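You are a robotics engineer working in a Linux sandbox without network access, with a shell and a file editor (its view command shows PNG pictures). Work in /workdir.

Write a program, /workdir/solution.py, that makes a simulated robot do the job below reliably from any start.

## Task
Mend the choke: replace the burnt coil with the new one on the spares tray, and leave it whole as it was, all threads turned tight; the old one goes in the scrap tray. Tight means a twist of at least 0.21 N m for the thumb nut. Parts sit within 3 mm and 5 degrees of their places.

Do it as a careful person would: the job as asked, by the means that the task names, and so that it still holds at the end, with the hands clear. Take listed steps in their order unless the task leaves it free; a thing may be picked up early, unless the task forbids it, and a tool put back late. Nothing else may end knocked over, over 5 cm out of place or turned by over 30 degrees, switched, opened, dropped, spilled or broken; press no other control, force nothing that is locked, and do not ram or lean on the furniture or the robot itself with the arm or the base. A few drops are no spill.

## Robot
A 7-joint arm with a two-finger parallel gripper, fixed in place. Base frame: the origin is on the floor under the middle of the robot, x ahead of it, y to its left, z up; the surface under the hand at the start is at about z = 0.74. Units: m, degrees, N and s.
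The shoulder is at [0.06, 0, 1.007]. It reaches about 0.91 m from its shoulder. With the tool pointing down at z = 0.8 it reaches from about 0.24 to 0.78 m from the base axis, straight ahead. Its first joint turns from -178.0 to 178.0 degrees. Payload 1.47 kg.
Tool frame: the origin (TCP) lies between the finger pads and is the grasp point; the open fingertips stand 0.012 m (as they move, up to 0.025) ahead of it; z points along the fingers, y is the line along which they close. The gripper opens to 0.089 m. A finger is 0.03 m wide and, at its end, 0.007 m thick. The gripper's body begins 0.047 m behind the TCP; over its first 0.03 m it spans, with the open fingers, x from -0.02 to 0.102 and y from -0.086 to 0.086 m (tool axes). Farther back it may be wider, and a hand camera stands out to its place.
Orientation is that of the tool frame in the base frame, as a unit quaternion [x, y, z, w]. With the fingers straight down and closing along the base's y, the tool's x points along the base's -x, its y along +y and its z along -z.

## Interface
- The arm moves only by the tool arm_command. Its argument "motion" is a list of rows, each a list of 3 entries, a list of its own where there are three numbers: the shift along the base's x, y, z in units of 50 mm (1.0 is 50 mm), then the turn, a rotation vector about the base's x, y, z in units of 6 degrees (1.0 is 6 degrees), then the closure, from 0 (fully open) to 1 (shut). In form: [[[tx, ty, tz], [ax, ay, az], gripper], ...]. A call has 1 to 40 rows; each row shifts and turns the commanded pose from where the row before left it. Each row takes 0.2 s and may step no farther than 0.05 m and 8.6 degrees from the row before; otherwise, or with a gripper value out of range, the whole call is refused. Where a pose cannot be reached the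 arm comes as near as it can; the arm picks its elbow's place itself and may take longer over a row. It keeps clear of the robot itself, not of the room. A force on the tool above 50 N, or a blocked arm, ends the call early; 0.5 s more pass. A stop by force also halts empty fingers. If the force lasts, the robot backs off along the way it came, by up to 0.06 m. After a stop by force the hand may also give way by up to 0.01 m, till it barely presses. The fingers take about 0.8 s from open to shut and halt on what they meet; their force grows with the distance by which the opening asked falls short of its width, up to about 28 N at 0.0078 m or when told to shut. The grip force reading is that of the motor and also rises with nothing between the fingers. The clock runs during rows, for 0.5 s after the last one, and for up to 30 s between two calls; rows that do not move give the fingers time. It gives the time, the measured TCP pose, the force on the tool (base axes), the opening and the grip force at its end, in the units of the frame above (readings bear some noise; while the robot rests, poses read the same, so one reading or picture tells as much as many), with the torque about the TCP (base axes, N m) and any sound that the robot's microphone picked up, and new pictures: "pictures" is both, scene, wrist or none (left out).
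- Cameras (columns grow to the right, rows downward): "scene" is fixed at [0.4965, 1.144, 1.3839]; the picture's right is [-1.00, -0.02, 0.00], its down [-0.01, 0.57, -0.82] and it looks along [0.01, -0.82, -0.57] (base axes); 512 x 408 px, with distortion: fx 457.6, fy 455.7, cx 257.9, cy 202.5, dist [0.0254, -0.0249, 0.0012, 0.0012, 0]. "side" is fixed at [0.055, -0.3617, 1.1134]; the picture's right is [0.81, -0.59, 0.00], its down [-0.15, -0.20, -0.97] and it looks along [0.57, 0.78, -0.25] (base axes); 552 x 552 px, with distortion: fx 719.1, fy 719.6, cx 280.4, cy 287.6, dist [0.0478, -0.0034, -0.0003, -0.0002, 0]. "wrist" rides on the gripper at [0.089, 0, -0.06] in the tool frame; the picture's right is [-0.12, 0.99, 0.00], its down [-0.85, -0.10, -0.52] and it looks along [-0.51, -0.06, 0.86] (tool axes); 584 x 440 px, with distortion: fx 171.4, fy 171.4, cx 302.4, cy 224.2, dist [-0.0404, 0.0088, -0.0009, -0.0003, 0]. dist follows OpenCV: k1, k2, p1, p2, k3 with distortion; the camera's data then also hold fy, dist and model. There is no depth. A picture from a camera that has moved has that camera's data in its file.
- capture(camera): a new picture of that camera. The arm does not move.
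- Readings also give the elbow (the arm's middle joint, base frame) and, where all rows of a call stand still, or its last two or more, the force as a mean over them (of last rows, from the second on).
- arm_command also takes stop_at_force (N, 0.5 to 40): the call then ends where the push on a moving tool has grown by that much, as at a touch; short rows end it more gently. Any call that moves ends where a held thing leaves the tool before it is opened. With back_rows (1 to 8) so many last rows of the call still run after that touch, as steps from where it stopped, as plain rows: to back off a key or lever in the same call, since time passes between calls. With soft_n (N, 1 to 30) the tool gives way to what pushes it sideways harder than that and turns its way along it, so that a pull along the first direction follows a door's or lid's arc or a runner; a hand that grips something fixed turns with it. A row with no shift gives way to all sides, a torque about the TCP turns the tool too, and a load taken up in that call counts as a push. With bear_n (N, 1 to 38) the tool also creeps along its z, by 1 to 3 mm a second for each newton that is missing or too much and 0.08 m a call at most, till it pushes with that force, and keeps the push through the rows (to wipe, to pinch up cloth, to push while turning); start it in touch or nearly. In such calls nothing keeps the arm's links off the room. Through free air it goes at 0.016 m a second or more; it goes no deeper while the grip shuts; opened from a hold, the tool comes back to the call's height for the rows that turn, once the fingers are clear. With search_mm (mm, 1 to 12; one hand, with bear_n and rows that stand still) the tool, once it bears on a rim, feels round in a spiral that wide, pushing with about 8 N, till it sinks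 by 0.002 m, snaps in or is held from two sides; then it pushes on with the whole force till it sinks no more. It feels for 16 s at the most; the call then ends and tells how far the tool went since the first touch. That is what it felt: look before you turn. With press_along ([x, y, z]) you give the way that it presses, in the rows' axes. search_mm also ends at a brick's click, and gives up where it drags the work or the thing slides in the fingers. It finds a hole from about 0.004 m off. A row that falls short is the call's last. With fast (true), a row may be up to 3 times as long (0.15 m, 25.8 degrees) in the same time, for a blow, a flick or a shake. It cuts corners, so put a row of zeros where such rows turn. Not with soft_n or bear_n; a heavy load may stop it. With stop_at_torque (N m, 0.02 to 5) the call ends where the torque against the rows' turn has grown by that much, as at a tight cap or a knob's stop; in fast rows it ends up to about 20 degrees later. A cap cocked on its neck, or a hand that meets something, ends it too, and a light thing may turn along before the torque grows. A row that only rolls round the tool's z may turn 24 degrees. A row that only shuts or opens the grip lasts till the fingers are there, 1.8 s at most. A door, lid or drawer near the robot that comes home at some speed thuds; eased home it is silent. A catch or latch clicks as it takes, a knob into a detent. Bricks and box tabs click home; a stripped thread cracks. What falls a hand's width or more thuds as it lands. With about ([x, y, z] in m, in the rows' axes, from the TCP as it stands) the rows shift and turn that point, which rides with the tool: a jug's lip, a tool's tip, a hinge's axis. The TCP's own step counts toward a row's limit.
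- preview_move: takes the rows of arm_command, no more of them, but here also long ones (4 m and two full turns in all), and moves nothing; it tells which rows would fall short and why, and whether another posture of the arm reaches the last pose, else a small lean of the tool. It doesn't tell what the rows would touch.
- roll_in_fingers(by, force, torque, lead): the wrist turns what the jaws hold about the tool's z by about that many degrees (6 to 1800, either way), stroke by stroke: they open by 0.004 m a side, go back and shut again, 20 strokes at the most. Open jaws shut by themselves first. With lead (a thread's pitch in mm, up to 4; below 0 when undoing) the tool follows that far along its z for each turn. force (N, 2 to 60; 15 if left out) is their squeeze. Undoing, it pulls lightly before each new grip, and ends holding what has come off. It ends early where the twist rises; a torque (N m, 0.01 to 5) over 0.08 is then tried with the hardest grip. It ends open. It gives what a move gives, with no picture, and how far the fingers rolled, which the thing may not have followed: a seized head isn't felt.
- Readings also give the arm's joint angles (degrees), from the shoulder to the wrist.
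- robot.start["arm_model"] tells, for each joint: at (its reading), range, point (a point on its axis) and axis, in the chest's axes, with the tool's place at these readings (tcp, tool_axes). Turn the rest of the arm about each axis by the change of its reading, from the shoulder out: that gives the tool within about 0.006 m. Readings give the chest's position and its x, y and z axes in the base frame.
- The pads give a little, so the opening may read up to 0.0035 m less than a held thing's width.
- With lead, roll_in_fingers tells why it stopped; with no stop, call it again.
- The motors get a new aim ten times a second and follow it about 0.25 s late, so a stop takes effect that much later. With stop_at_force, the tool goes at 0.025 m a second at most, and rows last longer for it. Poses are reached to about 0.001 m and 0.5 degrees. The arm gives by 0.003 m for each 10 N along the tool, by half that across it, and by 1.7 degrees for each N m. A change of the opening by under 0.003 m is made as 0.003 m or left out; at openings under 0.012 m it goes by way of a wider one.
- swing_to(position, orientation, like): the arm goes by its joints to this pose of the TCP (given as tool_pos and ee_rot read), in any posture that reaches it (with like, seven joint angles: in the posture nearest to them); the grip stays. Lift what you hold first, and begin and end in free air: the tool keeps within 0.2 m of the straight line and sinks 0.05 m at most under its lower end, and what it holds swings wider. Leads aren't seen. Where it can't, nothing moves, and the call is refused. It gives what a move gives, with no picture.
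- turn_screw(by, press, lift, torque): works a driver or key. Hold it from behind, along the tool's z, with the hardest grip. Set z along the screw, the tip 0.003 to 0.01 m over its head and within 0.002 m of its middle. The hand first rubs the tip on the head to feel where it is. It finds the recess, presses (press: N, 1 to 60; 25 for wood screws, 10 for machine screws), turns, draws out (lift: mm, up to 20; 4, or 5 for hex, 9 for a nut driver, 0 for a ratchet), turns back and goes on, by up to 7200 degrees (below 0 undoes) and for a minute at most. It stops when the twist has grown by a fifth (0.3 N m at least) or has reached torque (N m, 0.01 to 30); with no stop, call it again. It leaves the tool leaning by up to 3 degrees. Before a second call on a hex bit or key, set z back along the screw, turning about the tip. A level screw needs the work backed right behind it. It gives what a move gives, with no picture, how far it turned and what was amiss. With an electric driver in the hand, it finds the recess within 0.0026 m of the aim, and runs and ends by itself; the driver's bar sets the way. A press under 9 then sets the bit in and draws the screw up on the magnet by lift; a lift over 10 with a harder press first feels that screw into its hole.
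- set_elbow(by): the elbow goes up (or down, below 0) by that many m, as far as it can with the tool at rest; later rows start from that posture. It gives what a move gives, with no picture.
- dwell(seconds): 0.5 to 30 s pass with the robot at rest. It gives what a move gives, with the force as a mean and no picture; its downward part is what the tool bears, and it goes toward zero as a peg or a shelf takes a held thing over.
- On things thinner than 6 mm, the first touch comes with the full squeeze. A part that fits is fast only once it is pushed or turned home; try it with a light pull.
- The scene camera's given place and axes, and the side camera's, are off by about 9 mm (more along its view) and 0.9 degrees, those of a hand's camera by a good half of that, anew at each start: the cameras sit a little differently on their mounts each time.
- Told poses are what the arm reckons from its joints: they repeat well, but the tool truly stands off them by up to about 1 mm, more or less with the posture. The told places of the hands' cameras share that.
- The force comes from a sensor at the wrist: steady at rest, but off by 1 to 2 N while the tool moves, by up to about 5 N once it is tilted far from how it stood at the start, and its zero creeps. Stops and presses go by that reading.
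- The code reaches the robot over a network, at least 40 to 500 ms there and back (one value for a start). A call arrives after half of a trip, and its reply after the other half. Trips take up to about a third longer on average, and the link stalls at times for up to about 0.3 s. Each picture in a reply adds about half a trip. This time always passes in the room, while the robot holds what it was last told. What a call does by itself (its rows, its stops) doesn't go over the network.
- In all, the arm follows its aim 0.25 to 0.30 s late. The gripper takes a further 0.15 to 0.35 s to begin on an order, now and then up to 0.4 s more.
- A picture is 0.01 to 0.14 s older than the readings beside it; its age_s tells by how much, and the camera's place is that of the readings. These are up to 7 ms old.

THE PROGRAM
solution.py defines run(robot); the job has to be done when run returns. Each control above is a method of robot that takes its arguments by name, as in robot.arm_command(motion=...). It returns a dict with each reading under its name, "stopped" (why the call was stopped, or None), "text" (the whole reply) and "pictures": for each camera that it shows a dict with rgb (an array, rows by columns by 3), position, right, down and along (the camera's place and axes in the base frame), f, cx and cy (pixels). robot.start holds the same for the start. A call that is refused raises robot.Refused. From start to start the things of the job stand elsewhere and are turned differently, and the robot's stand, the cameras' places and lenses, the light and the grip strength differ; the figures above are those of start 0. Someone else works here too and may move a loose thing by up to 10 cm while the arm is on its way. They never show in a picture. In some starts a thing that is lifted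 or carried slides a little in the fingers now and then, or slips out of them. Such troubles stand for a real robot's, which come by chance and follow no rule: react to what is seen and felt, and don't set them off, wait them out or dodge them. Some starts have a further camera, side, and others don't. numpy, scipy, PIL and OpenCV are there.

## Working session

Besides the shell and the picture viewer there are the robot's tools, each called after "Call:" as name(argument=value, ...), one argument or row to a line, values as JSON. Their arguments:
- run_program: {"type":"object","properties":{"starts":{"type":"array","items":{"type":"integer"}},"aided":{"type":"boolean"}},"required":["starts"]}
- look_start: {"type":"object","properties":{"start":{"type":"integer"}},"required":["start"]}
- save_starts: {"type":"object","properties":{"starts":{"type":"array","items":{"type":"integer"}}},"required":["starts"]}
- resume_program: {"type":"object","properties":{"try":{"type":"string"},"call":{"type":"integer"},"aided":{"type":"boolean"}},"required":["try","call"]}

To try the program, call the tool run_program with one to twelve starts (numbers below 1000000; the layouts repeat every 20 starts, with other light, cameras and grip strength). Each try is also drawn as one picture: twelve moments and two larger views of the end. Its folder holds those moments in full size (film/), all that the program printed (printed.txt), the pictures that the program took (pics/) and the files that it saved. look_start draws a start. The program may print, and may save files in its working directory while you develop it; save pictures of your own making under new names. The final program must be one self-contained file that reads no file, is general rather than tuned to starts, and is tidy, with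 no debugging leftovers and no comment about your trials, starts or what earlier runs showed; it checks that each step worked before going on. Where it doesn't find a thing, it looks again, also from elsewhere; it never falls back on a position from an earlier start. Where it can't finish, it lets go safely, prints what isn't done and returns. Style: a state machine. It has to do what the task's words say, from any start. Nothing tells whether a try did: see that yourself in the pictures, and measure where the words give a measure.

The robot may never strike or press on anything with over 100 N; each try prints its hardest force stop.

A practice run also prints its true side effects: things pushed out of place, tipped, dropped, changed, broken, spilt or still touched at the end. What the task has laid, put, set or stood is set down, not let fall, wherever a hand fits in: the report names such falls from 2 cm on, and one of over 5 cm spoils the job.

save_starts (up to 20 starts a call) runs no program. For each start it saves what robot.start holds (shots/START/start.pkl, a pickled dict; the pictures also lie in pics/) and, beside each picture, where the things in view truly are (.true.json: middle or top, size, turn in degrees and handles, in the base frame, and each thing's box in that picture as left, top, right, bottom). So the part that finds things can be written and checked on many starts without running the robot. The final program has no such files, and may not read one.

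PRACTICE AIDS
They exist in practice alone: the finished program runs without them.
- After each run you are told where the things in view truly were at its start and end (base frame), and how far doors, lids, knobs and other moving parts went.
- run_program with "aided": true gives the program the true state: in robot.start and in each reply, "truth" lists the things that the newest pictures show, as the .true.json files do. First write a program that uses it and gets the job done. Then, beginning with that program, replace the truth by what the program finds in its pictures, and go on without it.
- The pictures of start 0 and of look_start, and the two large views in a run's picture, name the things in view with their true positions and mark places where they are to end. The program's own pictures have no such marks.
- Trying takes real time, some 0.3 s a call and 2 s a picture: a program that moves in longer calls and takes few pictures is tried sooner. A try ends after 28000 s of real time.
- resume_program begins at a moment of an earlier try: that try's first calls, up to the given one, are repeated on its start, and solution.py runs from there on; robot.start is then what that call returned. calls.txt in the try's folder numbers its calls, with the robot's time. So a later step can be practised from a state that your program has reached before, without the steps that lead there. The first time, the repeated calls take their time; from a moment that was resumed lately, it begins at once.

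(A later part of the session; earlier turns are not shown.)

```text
    def say(s, *a): print(*a, file=s.f, flush=True)
                    ~~~~~^^^^^^^^^^^^^^^^^^^^^^^^^^
TypeError: print() got an unexpected keyword argument 'file'

During handling of the above exception, another exception occurred:

Traceback (most recent call last):
  File "solution.py", line 1570, in run
    except Exception: _print(_tb.format_exc()[-700:]); robot.say(_tb.format_exc())
                                                       ~~~~~~~~~^^^^^^^^^^^^^^^^^^
  File "solution.py", line 1529, in say
    def say(s, *a): print(*a, file=s.f, flush=True)
                    ~~~~~^^^^^^^^^^^^^^^^^^^^^^^^^^
TypeError: print() got an unexpected keyword argument 'file'

start 39: the program crashed; ended at 9 s after 1 calls; force stops 0; side effects: none; picture: runs/015_start39/film.png
truly, at the start (base frame, m): choke core middle [0.286, 0.513, 0.8], turned -43.0 degrees; coil middle [0.26, 0.537, 0.797], turned -43.0 degrees; coil middle [0.02, 0.688, 0.771], turned 6.0 degrees; yoke bar middle [0.286, 0.513, 0.835], turned -43.0 degrees; thumb nut middle [0.26, 0.537, 0.852], turned -43.0 degrees; thumb nut middle [0.312, 0.489, 0.852], turned -43.0 degrees; burnt coil middle [0.313, 0.489, 0.797], turned -43.0 degrees; scrap tray top [0.558, 0.194, 0.747], turned -40.0 degrees; spares tray middle [0.04, 0.691, 0.748], turned -41.0 degrees
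truly, at the end (base frame, m): choke core middle [0.286, 0.513, 0.8], turned -43.0 degrees; coil middle [0.26, 0.537, 0.797], turned -43.0 degrees; coil middle [0.02, 0.688, 0.771], turned 6.0 degrees; yoke bar middle [0.286, 0.513, 0.835], turned -43.0 degrees; thumb nut middle [0.26, 0.537, 0.852], turned -43.0 degrees; thumb nut middle [0.312, 0.489, 0.852], turned -43.0 degrees; burnt coil middle [0.313, 0.489, 0.797], turned -43.0 degrees; scrap tray top [0.558, 0.194, 0.747], turned -40.0 degrees; scrap tray middle [0.558, 0.194, 0.756], turned -40.0 degrees; leaflet middle [0.574, 0.556, 0.879], turned -52.0 degrees
on_bench
    self.sweep()
    ~~~~~~~~~~^^
  File "solution.py", line 1365, in sweep
    self.arm.travel(pose_with_roll(position, 0, 30), position[2])
    ~~~~~~~~~~~~~~~^^^^^^^^^^^^^^^^^^^^^^^^^^^^^^^^^^^^^^^^^^^^^^
  File "solution.py", line 866, in travel
    stop = self.send(rows)
  File "solution.py", line 796, in send
    reply = self.robot.arm_command(motion=rows[first:first + 40], **guards)
  File "solution.py", line 1544, in g
    s.say(f"#{s.n} t{o['clock']} {tag} {len(k.get('motion', []))} {kk} p{o['tool_pos']} h{wrap(bearing(R[:, 1]) + 90):.1f} t{np.degrees(np.arcsin(R[2, 0])):.1f},{np.degrees(np.arcsin(R[2, 1])):.1f} j{o['joint angles'][6]:.0f} F{np.round(o.get('mean force', o['wrist_force']),1).tolist()} M{o['moment'][2]} w{o['grip_width']} g{o['gripper_force']:.0f} {str(o['stopped'] or '').replace('the force on the tool changed','FORCE;').split(';')[0][8:70]}".replace(', ', ','), *[f'{a}={o[a]}' for a in o if 'sound' in a or 'heard' in a or 'since' in a or 'short' in a])
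    ~~~~~^^^^^^^^^^^^^^^^^^^^^^^^^^^^^^^^^^^^^^^^^^^^^^^^^^^^^^^^^^^^^^^^^^^^^^^^^^^^^^^^^^^^^^^^^^^^^^^^^^^^^^^^^^^^^^^^^^^^^^^^^^^^^^^^^^^^^^^^^^^^^^^^^^^^^^^^^^^^^^^^^^^^^^^^^^^^^^^^^^^^^^^^^^^^^^^^^^^^^^^^^^^^^^^^^^^^^^^^^^^^^^^^^^^^^^^^^^^^^^^^^^^^^^^^^^^^^^^^^^^^^^^^^^^^^^^^^^^^^^^^^^^^^^^^^^^^^^^^^^^^^^^^^^^^^^^^^^^^^^^^^^^^^^^^^^^^^^^^^^^^^^^^^^^^^^^^^^^^^^^^^^^^^^^^^^^^^^^^^^^^^^^^^^^^^^^^^^^^^^^^^^^^^^^^^^^^^^^^^^^^^^^^^^^^^^^^^^^^^^^^^^^^^^^^^^^^^^^^^^^^^^^^^^^^^^^^^^^^^^^^^^^^^^^^^^^^^^^^^^^^^^^^^^^^^^^^^^^^^^^^^^^^^^^^^^^^^^^^^^^^^^^^^^^^^^^
  File "solution.py", line 1529, in say
    def say(s, *a): print(*a, file=s.f, flush=True)
                    ~~~~~^^^^^^^^^^^^^^^^^^^^^^^^^^
TypeError: print() got an unexpected keyword argument 'file'

During handling of the above exception, another exception occurred:

Traceback (most recent call last):
  File "solution.py", line 1570, in run
    except Exception: _print(_tb.format_exc()[-700:]); robot.say(_tb.format_exc())
                                                       ~~~~~~~~~^^^^^^^^^^^^^^^^^^
  File "solution.py", line 1529, in say
    def say(s, *a): print(*a, file=s.f, flush=True)
                    ~~~~~^^^^^^^^^^^^^^^^^^^^^^^^^^
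TypeError: print() got an unexpected keyword argument 'file'

start 26: the program crashed; ended at 9 s after 1 calls; force stops 0; side effects: none; picture: runs/015_start26/film.png
truly, at the start (base frame, m): choke core middle [0.723, 0.028, 0.798], turned 171.0 degrees; coil middle [0.758, 0.023, 0.796], turned 171.0 degrees; coil middle [0.866, 0.178, 0.769], turned -130.0 degrees; yoke bar middle [0.723, 0.028, 0.833], turned 171.0 degrees; thumb nut middle [0.758, 0.023, 0.85], turned 171.0 degrees; thumb nut middle [0.688, 0.034, 0.85], turned 171.0 degrees; burnt coil middle [0.688, 0.034, 0.796], turned 171.0 degrees; scrap tray top [0.448, -0.239, 0.745], turned -149.0 degrees; scrap tray middle [0.448, -0.239, 0.756], turned -149.0 degrees
truly, at the end (base frame, m): choke core middle [0.723, 0.028, 0.798], turned 171.0 degrees; coil middle [0.758, 0.023, 0.796], turned 171.0 degrees; coil middle [0.866, 0.178, 0.769], turned -130.0 degrees; yoke bar middle [0.723, 0.028, 0.833], turned 171.0 degrees; thumb nut middle [0.758, 0.023, 0.85], turned 171.0 degrees; thumb nut middle [0.688, 0.034, 0.85], turned 171.0 degrees; burnt coil middle [0.688, 0.034, 0.796], turned 171.0 degrees; scrap tray top [0.448, -0.239, 0.745], turned -149.0 degrees; scrap tray middle [0.448, -0.239, 0.756], turned -149.0 degrees; leaflet middle [0.812, -0.303, 0.881], turned -124.0 degrees
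on_bench
    self.sweep()
    ~~~~~~~~~~^^
  File "solution.py", line 1365, in sweep
    self.arm.travel(pose_with_roll(position, 0, 30), position[2])
    ~~~~~~~~~~~~~~~^^^^^^^^^^^^^^^^^^^^^^^^^^^^^^^^^^^^^^^^^^^^^^
  File "solution.py", line 866, in travel
    stop = self.send(rows)
  File "solution.py", line 796, in send
    reply = self.robot.arm_command(motion=rows[first:first + 40], **guards)
  File "solution.py", line 1544, in g
    s.say(f"#{s.n} t{o['clock']} {tag} {len(k.get('motion', []))} {kk} p{o['tool_pos']} h{wrap(bearing(R[:, 1]) + 90):.1f} t{np.degrees(np.arcsin(R[2, 0])):.1f},{np.degrees(np.arcsin(R[2, 1])):.1f} j{o['joint angles'][6]:.0f} F{np.round(o.get('mean force', o['wrist_force']),1).tolist()} M{o['moment'][2]} w{o['grip_width']} g{o['gripper_force']:.0f} {str(o['stopped'] or '').replace('the force on the tool changed','FORCE;').split(';')[0][8:70]}".replace(', ', ','), *[f'{a}={o[a]}' for a in o if 'sound' in a or 'heard' in a or 'since' in a or 'short' in a])
    ~~~~~^^^^^^^^^^^^^^^^^^^^^^^^^^^^^^^^^^^^^^^^^^^^^^^^^^^^^^^^^^^^^^^^^^^^^^^^^^^^^^^^^^^^^^^^^^^^^^^^^^^^^^^^^^^^^^^^^^^^^^^^^^^^^^^^^^^^^^^^^^^^^^^^^^^^^^^^^^^^^^^^^^^^^^^^^^^^^^^^^^^^^^^^^^^^^^^^^^^^^^^^^^^^^^^^^^^^^^^^^^^^^^^^^^^^^^^^^^^^^^^^^^^^^^^^^^^^^^^^^^^^^^^^^^^^^^^^^^^^^^^^^^^^^^^^^^^^^^^^^^^^^^^^^^^^^^^^^^^^^^^^^^^^^^^^^^^^^^^^^^^^^^^^^^^^^^^^^^^^^^^^^^^^^^^^^^^^^^^^^^^^^^^^^^^^^^^^^^^^^^^^^^^^^^^^^^^^^^^^^^^^^^^^^^^^^^^^^^^^^^^^^^^^^^^^^^^^^^^^^^^^^^^^^^^^^^^^^^^^^^^^^^^^^^^^^^^^^^^^^^^^^^^^^^^^^^^^^^^^^^^^^^^^^^^^^^^^^^^^^^^^^^^^^^^^^^^
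  File "solution.py", line 1529, in say
    def say(s, *a): print(*a, file=s.f, flush=True)
                    ~~~~~^^^^^^^^^^^^^^^^^^^^^^^^^^
TypeError: print() got an unexpected keyword argument 'file'

During handling of the above exception, another exception occurred:

Traceback (most recent call last):
  File "solution.py", line 1570, in run
    except Exception: _print(_tb.format_exc()[-700:]); robot.say(_tb.format_exc())
                                                       ~~~~~~~~~^^^^^^^^^^^^^^^^^^
  File "solution.py", line 1529, in say
    def say(s, *a): print(*a, file=s.f, flush=True)
                    ~~~~~^^^^^^^^^^^^^^^^^^^^^^^^^^
TypeError: print() got an unexpected keyword argument 'file'
```

```bash
cd /workdir && cat dev/log.py dev/inject.py dev/mk.sh && wc -l src/*.py
```

```text
# ------------------------------------------------ DEV ONLY
import pickle as _pk, time as _time, traceback as _tb, sys as _sys
np.set_printoptions(precision=4, suppress=True, linewidth=220)
def _plain(b): return None if b is None else (b.position, b.axes, b.scale)
def _name(b):
    if b is None: return None
    for n in ('NUT', 'YOKE', 'GOOD_COIL', 'BURNT_COIL'):
        if b.shape in globals()[n]: return f'{n}[{globals()[n].index(b.shape)}]'
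    return 'CHOKE'
class _Rec:
    def __init__(s, robot):
        s._r = robot; s.Refused = robot.Refused; s.start = robot.start; s.n = 0; s.job = None
        s.last = robot.start; s.log = [s.strip(dict(robot.start, tag='start', n=0))]; s.f = open('trace.txt', 'w')
    def strip(s, d):
        d['pictures'] = {c: {k: v for k, v in p.items() if k != 'rgb'} for c, p in d['pictures'].items()}; return d
    def say(s, *a): print(*a, file=s.f, flush=True)
    def where(s):
        f = _sys._getframe(2); names = []
        while f and f.f_code.co_name != 'run':
            if f.f_code.co_name[0] != '<' and f.f_code.co_name != 'send': names.append(f.f_code.co_name)
            f = f.f_back
        return '/'.join(names[::-1])
    def __getattr__(s, name):
        f = getattr(s._r, name)
        def g(**k):
            o = f(**k); s.n += 1; tag = s.where()
            if 'tool_pos' in o:
                s.last = o
                R = Rotation.from_quat(o['ee_rot']).as_matrix()
                kk = ','.join(f'{a[-6:]}={b}' for a, b in k.items() if a != 'motion')
                s.say(f"#{s.n} t{o['clock']} {tag} {len(k.get('motion', []))} {kk} p{o['tool_pos']} h{wrap(bearing(R[:, 1]) + 90):.1f} t{np.degrees(np.arcsin(R[2, 0])):.1f},{np.degrees(np.arcsin(R[2, 1])):.1f} j{o['joint angles'][6]:.0f} F{np.round(o.get('mean force', o['wrist_force']),1).tolist()} M{o['moment'][2]} w{o['grip_width']} g{o['gripper_force']:.0f} {str(o['stopped'] or '').replace('the force on the tool changed','FORCE;').split(';')[0][8:70]}".replace(', ', ','), *[f'{a}={o[a]}' for a in o if 'sound' in a or 'heard' in a or 'since' in a or 'short' in a])
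            if o.get('pictures'):
                d = {a: s.last[a] for a in ('tool_pos', 'ee_rot', 'grip_width', 'clock', 'joint angles')}
                d.update(o); d['tag'] = tag; d['n'] = s.n; j = s.job
                d.update(mount=j.arm.mount, core=_plain(j.bench.core), parts=[(p.mounted, _plain(p.body)) for p in j.bench.parts],
                         held=j.hand.held and j.bench.parts.index(j.hand.held), hold=_plain(j.hand.hold), holdname=_name(j.hand.hold), names=[_name(p.body) for p in j.bench.parts],
                         others=[_plain(b) for b in (j.bench.scrap_tray, j.bench.spares_tray, j.bench.leaflet)])
                s.say(f'#{s.n} PICTURE {len(s.log)} {tag}'); s.log.append(s.strip(d))
            return o
        return g
    def save(s): _pk.dump(s.log, open('log.pkl', 'wb'))
_QUIET = False; _JOB = [None]
def _wrap(robot): return robot
def run(robot):
    global locate, calibrate, print
    robot = _Rec(_wrap(robot)); _locate, _calibrate, _print = locate, calibrate, __builtins__['print'] if isinstance(__builtins__, dict) else __builtins__.print
    def print(*a): robot.say('!!', *a); _QUIET and 'Not done' not in a[0] and 'mended' not in a[0] or _print(robot.n, *a)
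    def locate(view, bodies, radius, *a, **k):
        t = _time.process_time(); b = _locate(view, bodies, radius, *a, **k); body = bodies[0]
        robot.log[-1].setdefault('found', []).append(([(_name(x), _plain(x)) for x in bodies], radius, a, _name(b), _plain(b)))
        robot.say(f'    locate {_name(b or body)} r{radius}', 'NONE' if b is None else f'{b.position} yaw {b.yaw:.1f} sc {b.scale:.3f} moved {((b.position - body.position) * 1000).round(1)} col {colour_match(view, b)[0]:.2f} edge {edge_support(view, b):.2f}', f'{_time.process_time() - t:.1f}s')
        return b
    def calibrate(*a):
        b, m = _calibrate(*a); robot.say(f'    calibrate {b.position} yaw {b.yaw:.1f} sc {b.scale:.3f} mount {m.round(2)}'); return b, m
    try:
        robot.job = _JOB[0] = Job(robot); robot.job.run()
    except Exception: _print(_tb.format_exc()[-700:]); robot.say(_tb.format_exc())
    finally: robot.save()

# ---- DEV ONLY: lets parts fall to practise the recovery
_QUIET = True; _DROPS = 4; _RATE = 0.3
class _Inject:
    def __init__(s, robot):
        s._r = robot; s.rng = np.random.default_rng(int(abs(np.sum(robot.start['pictures']['wrist']['rgb'])))); s.left = _DROPS; s.skip = int(s.rng.integers(0, 4))
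    def __getattr__(s, n): return getattr(s._r, n)
    def arm_command(s, motion, **k):
        j = _JOB[0]; h = j.hand
        if not (s.left and h.held and not h.held.mounted and not k and len(motion) > 7 and j.arm.gripped_width and s.rng.random() < _RATE + .2):
            return s._r.arm_command(motion=motion, **k)
        if s.skip:
            s.skip -= 1; return s._r.arm_command(motion=motion, **k)
        s.left -= 1; s.skip = int(s.rng.integers(0, 2)); n = int(s.rng.integers(4, len(motion)))
        wide = float(np.clip(1 - (j.arm.opening + .012) / WIDEST, 0, 1))
        rv = turn_z(s.rng.uniform(0, 360)) @ (s.rng.uniform(0, 1.2), 0, 0)
        if abs(j.arm.pose.tilt) > 5: rv *= 0
        rows = list(motion[:n]) + [[[0, 0, .1], rv.tolist(), 1.0]] * 5 + [[STILL, STILL, wide]] * 2 + [[[0, 0, -.1], (-rv).tolist(), 1.0]] * 5
        o = s._r.arm_command(motion=rows[-40:]); o['stopped'] = 'in row 0: INJECTED the held thing left the tool'
        return o
def _wrap(robot): return _Inject(robot)
#!/bin/sh
# mk.sh dev|final
cd /workdir
if [ "$1" = final ]; then cat src/*.py > solution.py; else cat src/*.py dev/log.py $2 > solution.py; fi
python3 -c "import ast;ast.parse(open('solution.py').read())" && python3 -c "exec(open('solution.py').read())" && wc -l solution.py
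  333 src/10_model.py
  329 src/20_vision.py
  206 src/30_arm.py
  120 src/40_bench.py
  288 src/50_skills.py
  235 src/60_job.py
 1511 total
```

```bash
cd /workdir && cat src/0*.py src/10_model.py src/20_vision.py 2>/dev/null
```

```text
"""Mend the choke: swap its burnt coil for the spare one.

Things are found by their colours and then measured by fitting their edges to
the hand camera's pictures. A state machine takes the choke apart and builds
it up again, and checks every step by sight and by feel.
"""
from contextlib import suppress
from dataclasses import dataclass, field, replace
from enum import Enum, auto
from itertools import product

import cv2
import numpy as np
from scipy import ndimage
from scipy.spatial.transform import Rotation

MM = 0.001
UP = np.array([0.0, 0.0, 1.0])

# The choke's proportions in mm; its true size is measured as one scale factor.
LEGS = GOOD_LEG, BURNT_LEG = -35.0, 35.0
PLATE_TOP, COIL_SEAT, YOKE_SEAT, NUT_SEAT, STUD_TOP = 8.0, 30.0, 82.0, 100.0, 112.0
TRAY_FLOOR = 4.0
ROUGH_BENCH_HEIGHT = 0.74


# ---------------------------------------------------------------- geometry

def turn(rotvec):
    """Rotation matrix of a rotation vector in degrees."""
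    return cv2.Rodrigues(np.radians(np.asarray(rotvec, float)))[0]


def turn_z(angle):
    return turn(UP * angle)


def rotvec_of(matrix):
    return Rotation.from_matrix(matrix).as_rotvec(degrees=True)


def wrap(angle, period=360.0):
    return (angle + period / 2) % period - period / 2


def length(vector):
    return np.linalg.norm(vector, axis=-1)


def bearing(vector):
    return np.degrees(np.arctan2(vector[1], vector[0]))


def at_height(point, z):
    return np.array([point[0], point[1], z])


def ramp(value, low, high):
    return np.clip((value - low) / (high - low), 0.0, 1.0)


def square_grid(middle, radius, step):
    """Level grid of points round the middle, indexed by x and then y."""
    ticks = np.arange(-radius, radius + step / 2, step)
    return middle + np.stack(np.meshgrid(ticks, ticks, [0.0], indexing="ij"), axis=-1)[:, :, 0]


def segment(start, end, step=3.0):
    """Samples of a straight edge; a row is a point and its tangent."""
    start, end = np.array(start, float), np.array(end, float)
    span = length(end - start)
    tangent = (end - start) / span
    along = np.linspace(2.0, span - 2.0, max(2, int(span / step)))
    return np.hstack([start + along[:, None] * tangent, np.tile(tangent, (len(along), 1))])


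def corners(half_x, half_y, z, x=0.0):
    return [(x + a * half_x, b * half_y, z) for a, b in ((1, 1), (-1, 1), (-1, -1), (1, -1))]


def rectangle(half_x, half_y, z, x=0.0, step=3.0):
    points = corners(half_x, half_y, z, x)
    return np.vstack([segment(points[i - 1], points[i], step) for i in range(4)])


def uprights(half_x, half_y, low, high, x=0.0):
    ends = zip(corners(half_x, half_y, low, x), corners(half_x, half_y, high, x))
    return np.vstack([segment(a, b) for a, b in ends])


def circle(radius, z, x=0.0, count=24):
    angle = np.linspace(0, 2 * np.pi, count, endpoint=False)
    cos, sin, zero = np.cos(angle), np.sin(angle), np.zeros(count)
    return np.column_stack([x + radius * cos, radius * sin, z + zero, -sin, cos, zero])


def box(half_x, half_y, low, high, x=0.0, y=0.0):
    """A solid as a row: its middle, its half sizes and whether it is round."""
    return [x, y, (low + high) / 2, half_x, half_y, (high - low) / 2, False]


def cylinder(radius, low, high, x=0.0):
    return box(radius, radius, low, high, x)[:6] + [True]


# ---------------------------------------------------------------- models

class Shape:
    """A thing's model, in mm from the middle of its foot.

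    edges are fitted exactly, loose_edges belong to parts with some play.
    patches are (colour, samples) pairs; the first one leads the search.
    """

    def __init__(self, solids, edges=(), patches=(), symmetry=360.0, loose_edges=()):
        self.solids = np.vstack(solids).astype(float)
        self.edges = np.vstack([np.zeros((0, 6)), *edges])
        self.loose_edges = np.vstack([np.zeros((0, 6)), *loose_edges])
        self.patches = list(patches)
        self.symmetry = symmetry

    @property
    def outline(self):
        """The corners of all its solids' boxes."""
        signs = np.array(list(product((-1, 1), repeat=3)))[:, None]
        return (self.solids[:, :3] + signs * self.solids[:, 3:6]).reshape(-1, 3)

    def shifted(self, x, z):
        by = np.array([x, 0, z, 0, 0, 0, 0])
        return Shape(self.solids + by, self.edges + by[:6],
                     [(colour, samples + by[:6]) for colour, samples in self.patches])

    def hides(self, points, eye):
        """Which of the points the shape hides from the eye."""
        half = self.solids[:, 3:6] - 0.3
        offset = points[:, None] - self.solids[:, :3]
        ray = (eye - points + 1e-9)[:, None]
        middle, reach = -offset / ray, half / np.abs(ray)
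        enter, leave = (middle - reach).max(axis=2), (middle + reach).min(axis=2)
        offset, ray = offset[..., :2], ray[..., :2]
        nearest = -(offset * ray).sum(axis=2) / length(ray) ** 2
        miss = length(offset + nearest[..., None] * ray)
        chord = np.sqrt(np.maximum(half[:, 0] ** 2 - miss ** 2, 0)) / length(ray)
        chord = np.where(self.solids[:, 6] > 0, chord, np.inf)
        enter, leave = np.maximum(enter, nearest - chord), np.minimum(leave, nearest + chord)
        return np.any(np.maximum(enter, 0) < np.minimum(leave, 1), axis=1)

    def distance(self, points):
        """Signed distance of the points from the nearest of the solids' boxes."""
        outside = np.abs(points[..., None, :] - self.solids[:, :3]) - self.solids[:, 3:6]
        return (length(np.maximum(outside, 0)) + np.minimum(outside.max(axis=-1), 0)).min(axis=-1)


class Posture(Shape):
    """A part's shape as it stands after a turn by a multiple of 90 degrees.

    The fingers take it along y, with their tips grip mm over its foot.
    righting is the tilt and the lean that tip it a quarter turn nearer to upright.
    """

    def __init__(self, part, rotvec, symmetry, grip, patches, righting=(0, 0)):
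        self.part, self.axes = part, np.round(turn(rotvec))
        middles, halves = part.solids[:, :3] @ self.axes.T, part.solids[:, 3:6] @ np.abs(self.axes.T)
        self.foot = at_height(middles[0], (middles - halves)[:, 2].min())
        super().__init__(
            [np.column_stack([middles - self.foot, halves, part.solids[:, 6]])],
            [np.hstack([part.edges[:, :3] @ self.axes.T - self.foot, part.edges[:, 3:] @ self.axes.T])],
            patches, symmetry)
        self.width = 2 * halves[np.abs(self.solids[:, 0]) < 1, 1].max()
        self.grip, self.righting = grip, righting

    def hides(self, points, eye):
        return self.part.hides((points + self.foot) @ self.axes, (eye + self.foot) @ self.axes)


def level_patch(colour, *samples):
    """A colour that is expected at the samples; a row becomes a point and its normal."""
    points = np.vstack(samples)[:, :3]
    return colour, np.hstack([points, np.tile(UP, (len(points), 1))])


def upright_patch(colour, *samples):
    points, tangents = np.hsplit(np.vstack(samples), 2)
    return colour, np.hstack([points, np.cross(tangents, UP)])


def coil_postures(flange, tape):
    """Upright and on its side."""
    coil = Shape([box(23, 23, 2, 46), box(25, 25, 0, 2), box(25, 25, 46, 48)],
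                 [rectangle(25, 25, z) for z in (0, 2, 46, 48)]
                 + [rectangle(14.8, 14.8, z, step=2) for z in (0, 48)])
    return (
        Posture(coil, (0, 0, 0), 90, 30,
                [level_patch(flange, rectangle(20, 20, 48, step=9)),
                 upright_patch(tape, *(rectangle(23.5, 23.5, z, step=11) for z in (19, 29))),
                 level_patch("not " + flange, rectangle(8, 8, 48, step=6)),
                 level_patch("not " + flange, rectangle(31, 31, 0, step=9))]),
        Posture(coil, (0, 90, 0), 180, 15,
                [level_patch(tape, rectangle(7, 18, 48.5, step=6)),
                 level_patch("copper", rectangle(2, 18, 48.5, -16, 6)),
                 level_patch("copper", rectangle(2, 18, 48.5, 16, 6))], (77, 0)))


def nut_postures():
    """Upright, on its rim and upside down."""
    nut = Shape([cylinder(14, 5, 15), cylinder(9, 0, 5)],
                [circle(13.5, z, count=48) for z in (5, 15)]
                + [circle(4.2, z) for z in (0, 15)] + [circle(8.7, 0)])
    return (
        Posture(nut, (0, 0, 0), 0, 4, [level_patch("brass", circle(9.5, 15, count=10))]),
        Posture(nut, (0, 90, 0), 360, 6,
                [level_patch("brass", rectangle(3, 5, 28), rectangle(1, 4, 23, -8)),
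                 level_patch("not brass", rectangle(13, 19, 10, -2))], (77, 0)),
        Posture(nut, (0, 180, 0), 0, 2, [level_patch("brass", circle(11, 10, count=10))], (77, 0)))


def yoke_postures():
    """Flat and on its side."""
    yoke = Shape([box(48, 13, 0, 18)],
                 [rectangle(48, 13, z) for z in (0, 18)] + [uprights(48, 13, 0, 18)]
                 + [circle(5, z, x, 36) for z in (0, 18) for x in LEGS])
    return (
        Posture(yoke, (0, 0, 0), 180, 3,
                [level_patch("hole", circle(2, 18, x, 5)) for x in LEGS]
                + [level_patch("steel", rectangle(20, 7, 18, step=8))]),
        Posture(yoke, (90, 0, 0), 180, 17,
                [level_patch("steel", rectangle(44, 5, 26, step=8)),
                 level_patch("not steel", rectangle(55, 16, 0, step=8))], (0, 46)))


def tray_shape(colour, half, height):
    rim = half - 2
    return Shape(
        solids=[box(half, half, 0, TRAY_FLOOR)]
        + [box(2, half, 0, height, x=x) for x in (-rim, rim)]
        + [box(half, 2, 0, height, y=y) for y in (-rim, rim)],
        patches=[level_patch(colour, rectangle(half - 10, half - 10, height, step=12)),
                 level_patch("not " + colour, rectangle(half + 12, half + 12, height / 2, step=12))],
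        symmetry=90.0)


def leaflet_shape():
    """A card that leans back from the middle of its front edge."""
    def strip(colour, left, right):
        return level_patch(colour, segment((left, 6, 8), (right, 6, 8), step=10))

    return Shape(
        solids=[box(215, 97 * (1 - share), 0, 270 * share, y=100 + 97 * share)
                for share in np.linspace(0.05, 0.95, 10)],
        patches=[strip("white", -30, 30), strip("white", -190, 190),
                 strip("white", -210, -150), strip("not white", -280, -220),
                 strip("white", 150, 210), strip("not white", 220, 280),
                 level_patch("bench", segment((-190, -15, 0), (190, -15, 0), step=30))])


def choke_shape(mounted):
    """The core with the given (shape, x, z) parts on it; the burnt coil's leg is at +x."""
    parts = [(shape in NUT, shape.shifted(x, z))
             for shape, x, z in sorted(mounted, key=lambda item: (-item[2], item[1]))]
    patches = [patch for _, part in parts for patch in part.patches
               if not patch[0].startswith(("hole", "not"))]
    return Shape(
        solids=[CORE.solids] + [part.solids for _, part in parts],
        edges=[CORE.edges] + [part.edges for firm, part in parts if firm],
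        loose_edges=[part.edges for firm, part in parts if not firm],
        patches=patches + CORE.patches)


NUT, YOKE = nut_postures(), yoke_postures()
GOOD_COIL, BURNT_COIL = coil_postures("white", "yellow"), coil_postures("ashen", "dull")
SCRAP_TRAY, SPARES_TRAY = tray_shape("red", 68, 28), tray_shape("deep blue", 64, 10)
LEAFLET = leaflet_shape()

CORE = Shape(
    solids=[box(75, 42, 0, PLATE_TOP), box(48, 13, PLATE_TOP, COIL_SEAT)]
    + [box(13, 13, COIL_SEAT, YOKE_SEAT, x) for x in LEGS]
    + [cylinder(4, YOKE_SEAT, STUD_TOP, x) for x in LEGS],
    edges=[rectangle(75, 42, PLATE_TOP, step=5)]
    + [rectangle(13, 13, YOKE_SEAT, x) for x in LEGS]
    + [uprights(13, 13, COIL_SEAT, YOKE_SEAT, x) for x in LEGS]
    + [circle(3.4, STUD_TOP, x, 36) for x in LEGS],
    patches=[level_patch("blue", rectangle(70, 37, PLATE_TOP, step=14)),
             level_patch("bench", rectangle(92, 58, 0, step=25))])


@dataclass(frozen=True)
class Body:
    """A shape at a place in the base frame."""
    shape: Shape
    position: np.ndarray
    axes: np.ndarray = field(default_factory=lambda: np.eye(3))
    scale: float = 1.0

    @property
    def yaw(self):
        return bearing(self.axes[:, 0])

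    @property
    def outline(self):
        return self.to_world(self.shape.outline)

    def to_world(self, points):
        return self.position + np.asarray(points) @ self.axes.T * (self.scale * MM)

    def to_local(self, points):
        return (points - self.position) @ self.axes / (self.scale * MM)

    def changed(self, by):
        """Shifted (mm), turned (degrees) and grown (per cent) by seven numbers."""
        return Body(self.shape, self.position + by[:3] * MM, turn(by[3:6]) @ self.axes,
                    self.scale * (1 + by[6] / 100))

    def hides(self, points, eye):
        return self.shape.hides(self.to_local(points), self.to_local(eye))

    def distance(self, points):
        return self.shape.distance(self.to_local(points)) * self.scale * MM


def tip_ahead(opening):
    """How far the fingertips stand ahead of the TCP; the fingers swing on links."""
    return np.sqrt(0.055 ** 2 - (opening / 2 - 0.009) ** 2) - 0.030


def hand_body(position, axes, opening):
    """What of the hand can stand in its own camera's view."""
    half, tip = opening / 2 / MM, tip_ahead(opening) / MM
    solids = [box(30, 50, -150, -44)]
    for side in (-1, 1):
        solids += [box(17, 5.5, tip - 48, tip + 2, y=side * (half + 3.5)),
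                   box(12, 8, tip - 60, tip - 8, y=side * (half + 8)),
                   box(20, 26, -90, tip - 44, y=side * (half + 22))]
    return Body(Shape(solids), position, axes)


# ---------------------------------------------------------------- vision

def white_of(picture):
    """The colour in which this camera shows white things."""
    pixels = np.asarray(picture["rgb"], np.float32).reshape(-1, 3)
    pixels = pixels[pixels.max(axis=1) < 250]
    darkest = pixels.min(axis=1)
    return np.median(pixels[darkest >= np.percentile(darkest, 98)], axis=0)


class View:
    """A picture with its camera.

    mount corrects the camera's told place: a shift (mm) and a turn (degrees)
    in its own axes. blockers are bodies that may hide what is looked for.
    """

    def __init__(self, picture, white, mount=np.zeros(6), blockers=()):
        self.rgb = cv2.GaussianBlur(np.asarray(picture["rgb"], np.float32) / white, (0, 0), 0.7)
        self.colours = colour_maps(self.rgb)
        self.told_eye = np.asarray(picture["position"], float)
        self.told_axes = np.column_stack([picture[key] for key in ("right", "down", "along")])
        self.focus = np.array([picture["f"], picture.get("fy", picture["f"])])
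        self.centre = np.array([picture["cx"], picture["cy"]])
        self.distortion = picture.get("dist", np.zeros(5))
        self.mount = mount
        self.blockers = list(blockers)

    @property
    def eye(self):
        return self.told_eye + self.told_axes @ self.mount[:3] * MM

    def project(self, points, mount=None):
        """Pixels of the points; far outside the picture if they are out of the lens's field."""
        mount = self.mount if mount is None else mount
        seen = ((points - self.told_eye) @ self.told_axes - mount[:3] * MM) @ turn(mount[3:])
        depth = np.maximum(seen[..., 2], 1e-4)
        x, y = seen[..., 0] / depth, seen[..., 1] / depth
        k1, k2, p1, p2, k3 = self.distortion
        r2 = x * x + y * y
        radial = 1 + r2 * (k1 + r2 * (k2 + r2 * k3))
        bent = np.stack([x * radial + 2 * p1 * x * y + p2 * (r2 + 2 * x * x),
                         y * radial + 2 * p2 * x * y + p1 * (r2 + 2 * y * y)], axis=-1)
        return np.where((r2 < 4.0)[..., None], bent * self.focus + self.centre, -1000.0)

    def contains(self, pixels):
        rows, columns = self.rgb.shape[:2]
        return np.all((pixels > 2) & (pixels < (columns - 3, rows - 3)), axis=-1)

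    def is_free(self, feet):
        """Whether a part could stand at these places without being inside a blocker."""
        room = [body.distance(feet + 0.009 * UP) for body in self.blockers]
        return np.min(room + [np.ones(feet.shape[:-1])], axis=0) > 0

    def unhidden(self, points, *bodies):
        hidden = np.zeros(len(points), bool)
        for body in (*bodies, *self.blockers):
            hidden |= body.hides(points, self.eye)
        return ~hidden

    def sees(self, points, *bodies):
        return self.contains(self.project(points)) & self.unhidden(points, *bodies)


def sample(image, pixels):
    """The image's values at a two-dimensional array of pixels."""
    return cv2.remap(image, pixels.astype(np.float32), None, cv2.INTER_LINEAR,
                     borderMode=cv2.BORDER_REPLICATE)


def colour_maps(rgb):
    """How much each pixel looks like each of the job's materials, from 0 to 1."""
    red, green, blue = np.moveaxis(rgb, 2, 0)
    brightest, darkest = rgb.max(axis=2) + 0.04, rgb.min(axis=2)
    coolness = (np.maximum(green, blue) - red) / brightest
    yellow = (ramp((np.minimum(red, green) - blue) / brightest, 0.15, 0.3)
              * ramp(red / (green + 0.01), 0.8, 0.95) * ramp(green / (red + 0.01), 0.62, 0.75))
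    is_red = ramp((red - np.maximum(green, blue)) / brightest, 0.33, 0.48)
    plain = (1 - yellow) * (1 - is_red)
    grey = (1 - ramp(coolness, 0.14, 0.3)) * plain
    white = grey * ramp(darkest, 0.35, 0.62) * ramp(darkest / brightest, 0.6, 0.75)
    around = cv2.morphologyEx(brightest, cv2.MORPH_CLOSE, np.ones((31, 31), np.uint8))
    maps = {
        "yellow": yellow,
        "brass": np.maximum(yellow, 0.8 * ramp(darkest, 0.85, 1.02)),
        "red": is_red,
        "copper": ramp((red - green) / brightest, 0.12, 0.25) * (1 - yellow),
        "white": white,
        "dull": grey * (1 - ramp(darkest, 0.4, 0.7)),
        "ashen": grey * ramp(brightest, 0.22, 0.34) * (1 - ramp(darkest, 0.55, 0.85)),
        "steel": grey,
        "hole": ramp(1 - brightest / around, 0.2, 0.5) * plain,
        "bench": ramp(coolness, 0.02, 0.14),
        "blue": ramp(coolness, 0.03, 0.15) * ramp((blue - green) / brightest, 0.0, 0.15),
        "deep blue": ramp(coolness, 0.4, 0.55) * ramp((blue - green) / brightest, 0.2, 0.33),
    }
    return {**maps, **{"not " + colour: 1 - share for colour, share in maps.items()}}


def colour_match(view, body, changes=np.zeros((1, 7))):
    """How well the picture's colours agree with the body, for each small change of it."""
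    colours, samples = zip(*body.shape.patches)
    patch = np.repeat(np.arange(len(samples)), [len(s) for s in samples])
    points, normals = np.hsplit(np.vstack(samples), 2)
    points, normals = body.to_world(points), normals @ body.axes.T
    facing = ((view.eye - points) * normals).sum(axis=1) > 0.33 * length(view.eye - points)
    visible = facing & view.unhidden(points, body)
    arms, by = points[visible] - body.position, changes[:, None]
    arms = (arms + np.cross(np.radians(by[..., 3:6]), arms)) * (1 + by[..., 6:] / 100)
    pixels = view.project(body.position + by[..., :3] * MM + arms)
    agreement = np.full((len(colours), len(changes)), 0.5)
    for index, colour in enumerate(colours):
        own = pixels[:, patch[visible] == index]
        if own.shape[1] >= 3:
            values = sample(view.colours[colour], own)
            agreement[index] = np.where(view.contains(own), values, 0.4).mean(axis=1)
    return np.exp(np.log(0.05 + 0.95 * agreement).mean(axis=0))


def search(view, body, radius, step, yaw_range=180.0):
    """Places near the body, at its height, where the colours match it: (score, body), best first."""
    colour, samples = body.shape.patches[0]
    anchor = samples[:, :3].mean(axis=0)
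    grid = square_grid(at_height(body.position, body.to_world(anchor)[2]), radius + 0.04, step)
    pixels = view.project(grid)
    seen = sample(view.colours[colour], pixels) * view.contains(pixels)
    spread = 1 + 2 * round(length(samples[:, :3] - anchor).max() * MM / step)
    spots = grid[ndimage.uniform_filter(seen, spread) > 0.25]
    spots = spots[view.is_free(spots - anchor[2] * body.scale * MM * UP)]
    cell_size = 0.3 * (view.eye[2] - body.position[2])
    cells = np.unique(np.round(spots / cell_size), axis=0, return_inverse=True)[1].ravel()
    yaw_range = min(yaw_range, body.shape.symmetry / 2)
    found = []
    for cell in np.unique(cells):
        middle = spots[cells == cell].mean(axis=0)
        shifts = np.pad((spots[cells == cell] - middle) / MM, ((0, 0), (0, 4)))
        for yaw in np.linspace(-yaw_range, yaw_range, 1 + 2 * round(yaw_range / 10)):
            trial = replace(body, axes=turn_z(yaw) @ body.axes)
            trial = replace(trial, position=trial.position + middle - trial.to_world(anchor))
            scores = colour_match(view, trial, shifts)
            found.append((scores.max(), trial.changed(shifts[scores.argmax()])))
    return best_apart([(score, trial) for score, trial in found
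                       if score > 0.35 and length(trial.position - body.position) < radius], 0.02, 8)


def best_apart(found, gap, count):
    """The best of the (score, body) pairs that differ by the gap, or much in their yaws."""
    def differ(one, other):
        turned = wrap(one.yaw - other.yaw, one.shape.symmetry or 1)
        return length(one.position - other.position) > gap or abs(turned) > 25

    kept = []
    for score, body in sorted(found, key=lambda item: -item[0]):
        if len(kept) < count and all(differ(body, other) for _, other in kept):
            kept.append((score, body))
    return kept


def refine(views, body, freedom):
    """Moves the body to where its colours match best."""
    draws = np.random.default_rng(0).normal(size=(200, 7)) * freedom
    for share in (0.6, 0.4, 0.3, 0.2):
        scores = sum(colour_match(view, body, share * draws) for view in views)
        body = body.changed(share * draws[np.argsort(-scores)[:8]].mean(axis=0))
    return body


def spot(views, body, radius, step=0.007):
    """Rough places of the body in pictures taken from afar, the likeliest first."""
    found = []
    for view in views:
        for _, trial in search(view, body, radius, step):
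            trial = refine(views, trial, (2 * step / MM, 2 * step / MM, 0, 0, 0, 6, 3))
            scores = [colour_match(other, trial)[0] for other in views]
            if max(scores) > 0.6:
                found.append((np.mean(scores), trial))
    return [trial for _, trial in best_apart(found, 0.04, 1)]


@dataclass
class Matches:
    """Edge samples of a body, each with the picture's edge that was found beside it."""
    view: View
    points: np.ndarray
    pixels: np.ndarray
    normals: np.ndarray
    contrasts: np.ndarray
    weights: np.ndarray

    def misses(self, body, mount=None):
        pixels = self.view.project(body.to_world(self.points), mount)
        return ((pixels - self.pixels) * self.normals).sum(axis=1)


def match_edges(view, body, reach):
    """Looks across each visible edge of the body, up to reach pixels, for a step in colour."""
    edges = np.vstack([body.shape.edges, body.shape.loose_edges])
    trust = np.where(np.arange(len(edges)) < len(body.shape.edges), 1.0, min(1.0, 0.03 * reach ** 2))
    visible = view.sees(body.to_world(edges[:, :3]), body)
    edges, trust = edges[visible], trust[visible]
    pixels = view.project(body.to_world(edges[:, :3]))
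    if not len(edges):
        return Matches(view, edges[:, :3], pixels, pixels, trust, trust)
    tangents = view.project(body.to_world(edges[:, :3] + 0.1 * edges[:, 3:])) - pixels
    tangents /= length(tangents)[:, None] + 1e-12
    normals = tangents[:, ::-1] * (1, -1)
    offsets = np.arange(-reach - 1, reach + 1.01, 0.5)
    across = pixels[:, None] + offsets[:, None] * normals[:, None]
    profile = np.mean([sample(view.rgb, across + k * tangents[:, None]) for k in (-1, 0, 1)], axis=0)
    profile = np.sqrt(profile + 0.05)
    slope = length(profile[:, 2:] - profile[:, :-2])
    before, here, after = slope[:, :-2], slope[:, 1:-1], slope[:, 2:]
    offsets = offsets[2:-2]
    appeal = np.sqrt(here) * (here >= before) * (here > after) * np.exp(-(offsets / reach) ** 2)
    best = np.arange(len(edges)), appeal.argmax(axis=1)
    bend = np.minimum(before[best] - 2 * here[best] + after[best], -1e-6)
    offset = offsets[best[1]] + np.clip(0.25 * (before[best] - after[best]) / bend, -0.5, 0.5)
    contrasts = here[best] * (appeal[best] > 0)
    return Matches(view, edges[:, :3], pixels + offset[:, None] * normals, normals,
                   contrasts, trust * ramp(contrasts, 0.006, 0.028))


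def least_squares(misses, weights, start, freedom, tolerance):
    """Robust Gauss-Newton; freedom is how far each value may be expected to lie from zero."""
    values, freedom = np.array(start, float), np.array(freedom, float)
    free = np.flatnonzero(freedom)
    for _ in range(4):
        now = misses(values)
        slopes = np.column_stack([(misses(values + 0.01 * np.eye(len(values))[i]) - now) / 0.01
                                  for i in free])
        weighted = slopes.T * (weights / (1 + (now / tolerance) ** 2) ** 2)
        prior = 1 / freedom[free] ** 2
        values[free] -= np.linalg.solve(weighted @ slopes + np.diag(prior),
                                        weighted @ now + prior * values[free])
    return values


def fit(views, body, freedom, reaches=(5, 4, 3, 2, 2)):
    """Moves the body until its edges lie on those in the pictures."""
    change = np.zeros(7)
    for reach in reaches:
        matches = [match_edges(view, body.changed(change), reach) for view in views]
        change = least_squares(
            lambda by: np.concatenate([m.misses(body.changed(by)) for m in matches]),
            np.concatenate([m.weights for m in matches]), change, freedom, 0.6 * reach)
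    return body.changed(change)


def edge_support(view, body):
    """The share of the body's visible edges that the picture bears out; most have to be visible."""
    matches = match_edges(view, body, 2)
    facing = ~body.hides(body.to_world(body.shape.edges[:, :3]), view.eye)
    borne_out = (np.abs(matches.misses(body)) < 1.2) * ramp(matches.contrasts, 0.007, 0.02)
    return borne_out.sum() / max(len(borne_out), 0.7 * facing.sum())


def locate(view, bodies, radius, freedom, yaw_range=180.0):
    """The one of the bodies that the picture shows best within radius of its place, or None."""
    results = []
    for body in bodies:
        matches = search(view, body, radius, 0.003, yaw_range)
        for guess in [body] + [refine([view], match, freedom) for _, match in matches]:
            trial = fit([view], guess, freedom)
            colours, edges = colour_match(view, trial)[0], edge_support(view, trial)
            plausible = (100 * abs(trial.scale / body.scale - 1) < 4 + freedom[6]
                         and abs(trial.position[2] - body.position[2]) < 0.025 and trial.axes[2, 2] > 0.85
                         and view.is_free(at_height(trial.position, body.position[2])))
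            if plausible and colours > 0.55 and edges > 0.65:
                results.append((colours * edges, trial))
    return max(results, key=lambda item: item[0])[1] if results else None


def calibrate(sightings, yoke_top=None):
    """The choke and the camera's mount from (view, body) pairs taken from all sides.

    yoke_top is the height at which the yoke was felt, if it has been.
    """
    first = sightings[0][1]
    matches = [match_edges(view, body, 2) for view, body in sightings]

    def choke_of(values):
        body = first.changed(values[:7])
        rise = 0.0 if yoke_top is None else yoke_top - body.to_world((0, 0, NUT_SEAT))[2]
        return replace(body, position=body.position + rise * UP)

    freedom = (30, 30, 30, 0, 0, 10, 10) + (4, 4, 4, 0.3, 0.3, 0.3)
    values = np.zeros(13)
    for tolerance in (40, 10, 3, 1, 1, 1):
        values = least_squares(
            lambda v: np.concatenate([m.misses(choke_of(v), v[7:]) for m in matches]),
            np.concatenate([m.weights for m in matches]), values, freedom, tolerance)
        for view, _ in sightings:
            view.mount = values[7:]
        if tolerance <= 3:
            matches = [match_edges(view, choke_of(values), 2) for view, _ in sightings]
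    return choke_of(values), values[7:]


def bench_top(views, things):
    """The stretch of the bench from its front edge to the things on it, as a tall box."""
    feet = np.vstack([thing.outline for thing in things])
    middle, radius, step = np.mean([thing.position for thing in things], axis=0), 0.7, 0.005
    grid = square_grid(middle, radius, step)
    plans = []
    for view in views:
        plan = np.log(sample(view.rgb, view.project(grid)) + 0.08)
        plan[~view.sees(grid.reshape(-1, 3)).reshape(grid.shape[:2])] = np.nan
        plans.append(plan)
    edges = []
    for angle in np.arange(0.0, 360.0, 0.5):
        axes = turn_z(angle)
        low, high = ((feet - middle) @ axes).min(axis=0), ((feet - middle) @ axes).max(axis=0)
        depths = np.arange(high[0] - 0.02, -middle @ axes[:, 0] - 0.1, step)
        if len(depths) < 10:
            continue
        lines = np.stack(np.meshgrid(depths, np.linspace(low[1], high[1], 40)), axis=-1)
        cells = (lines @ axes[:2, :2].T + radius) / step
        tones = np.vstack([sample(plan, cells[..., ::-1]) for plan in plans])
        jumps = ramp(length(tones[:, 2:] - tones[:, :-2]), 0.1, 0.3)
        scores = np.nansum(jumps, axis=0) / (np.isfinite(jumps).sum(axis=0) + 20)
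        edges.append((scores.max(), angle, low, (depths[scores.argmax() + 1], high[1], 0.0)))
    score, angle, low, high = max(edges, key=lambda edge: edge[0], default=(0, 0, 0, 0))
    if score < 0.45:
        return None
    half = (high - low) / 2 / MM
    return Body(Shape([box(half[0], half[1], -500, 500)]),
                middle + turn_z(angle) @ (low + high) / 2, turn_z(angle))
```

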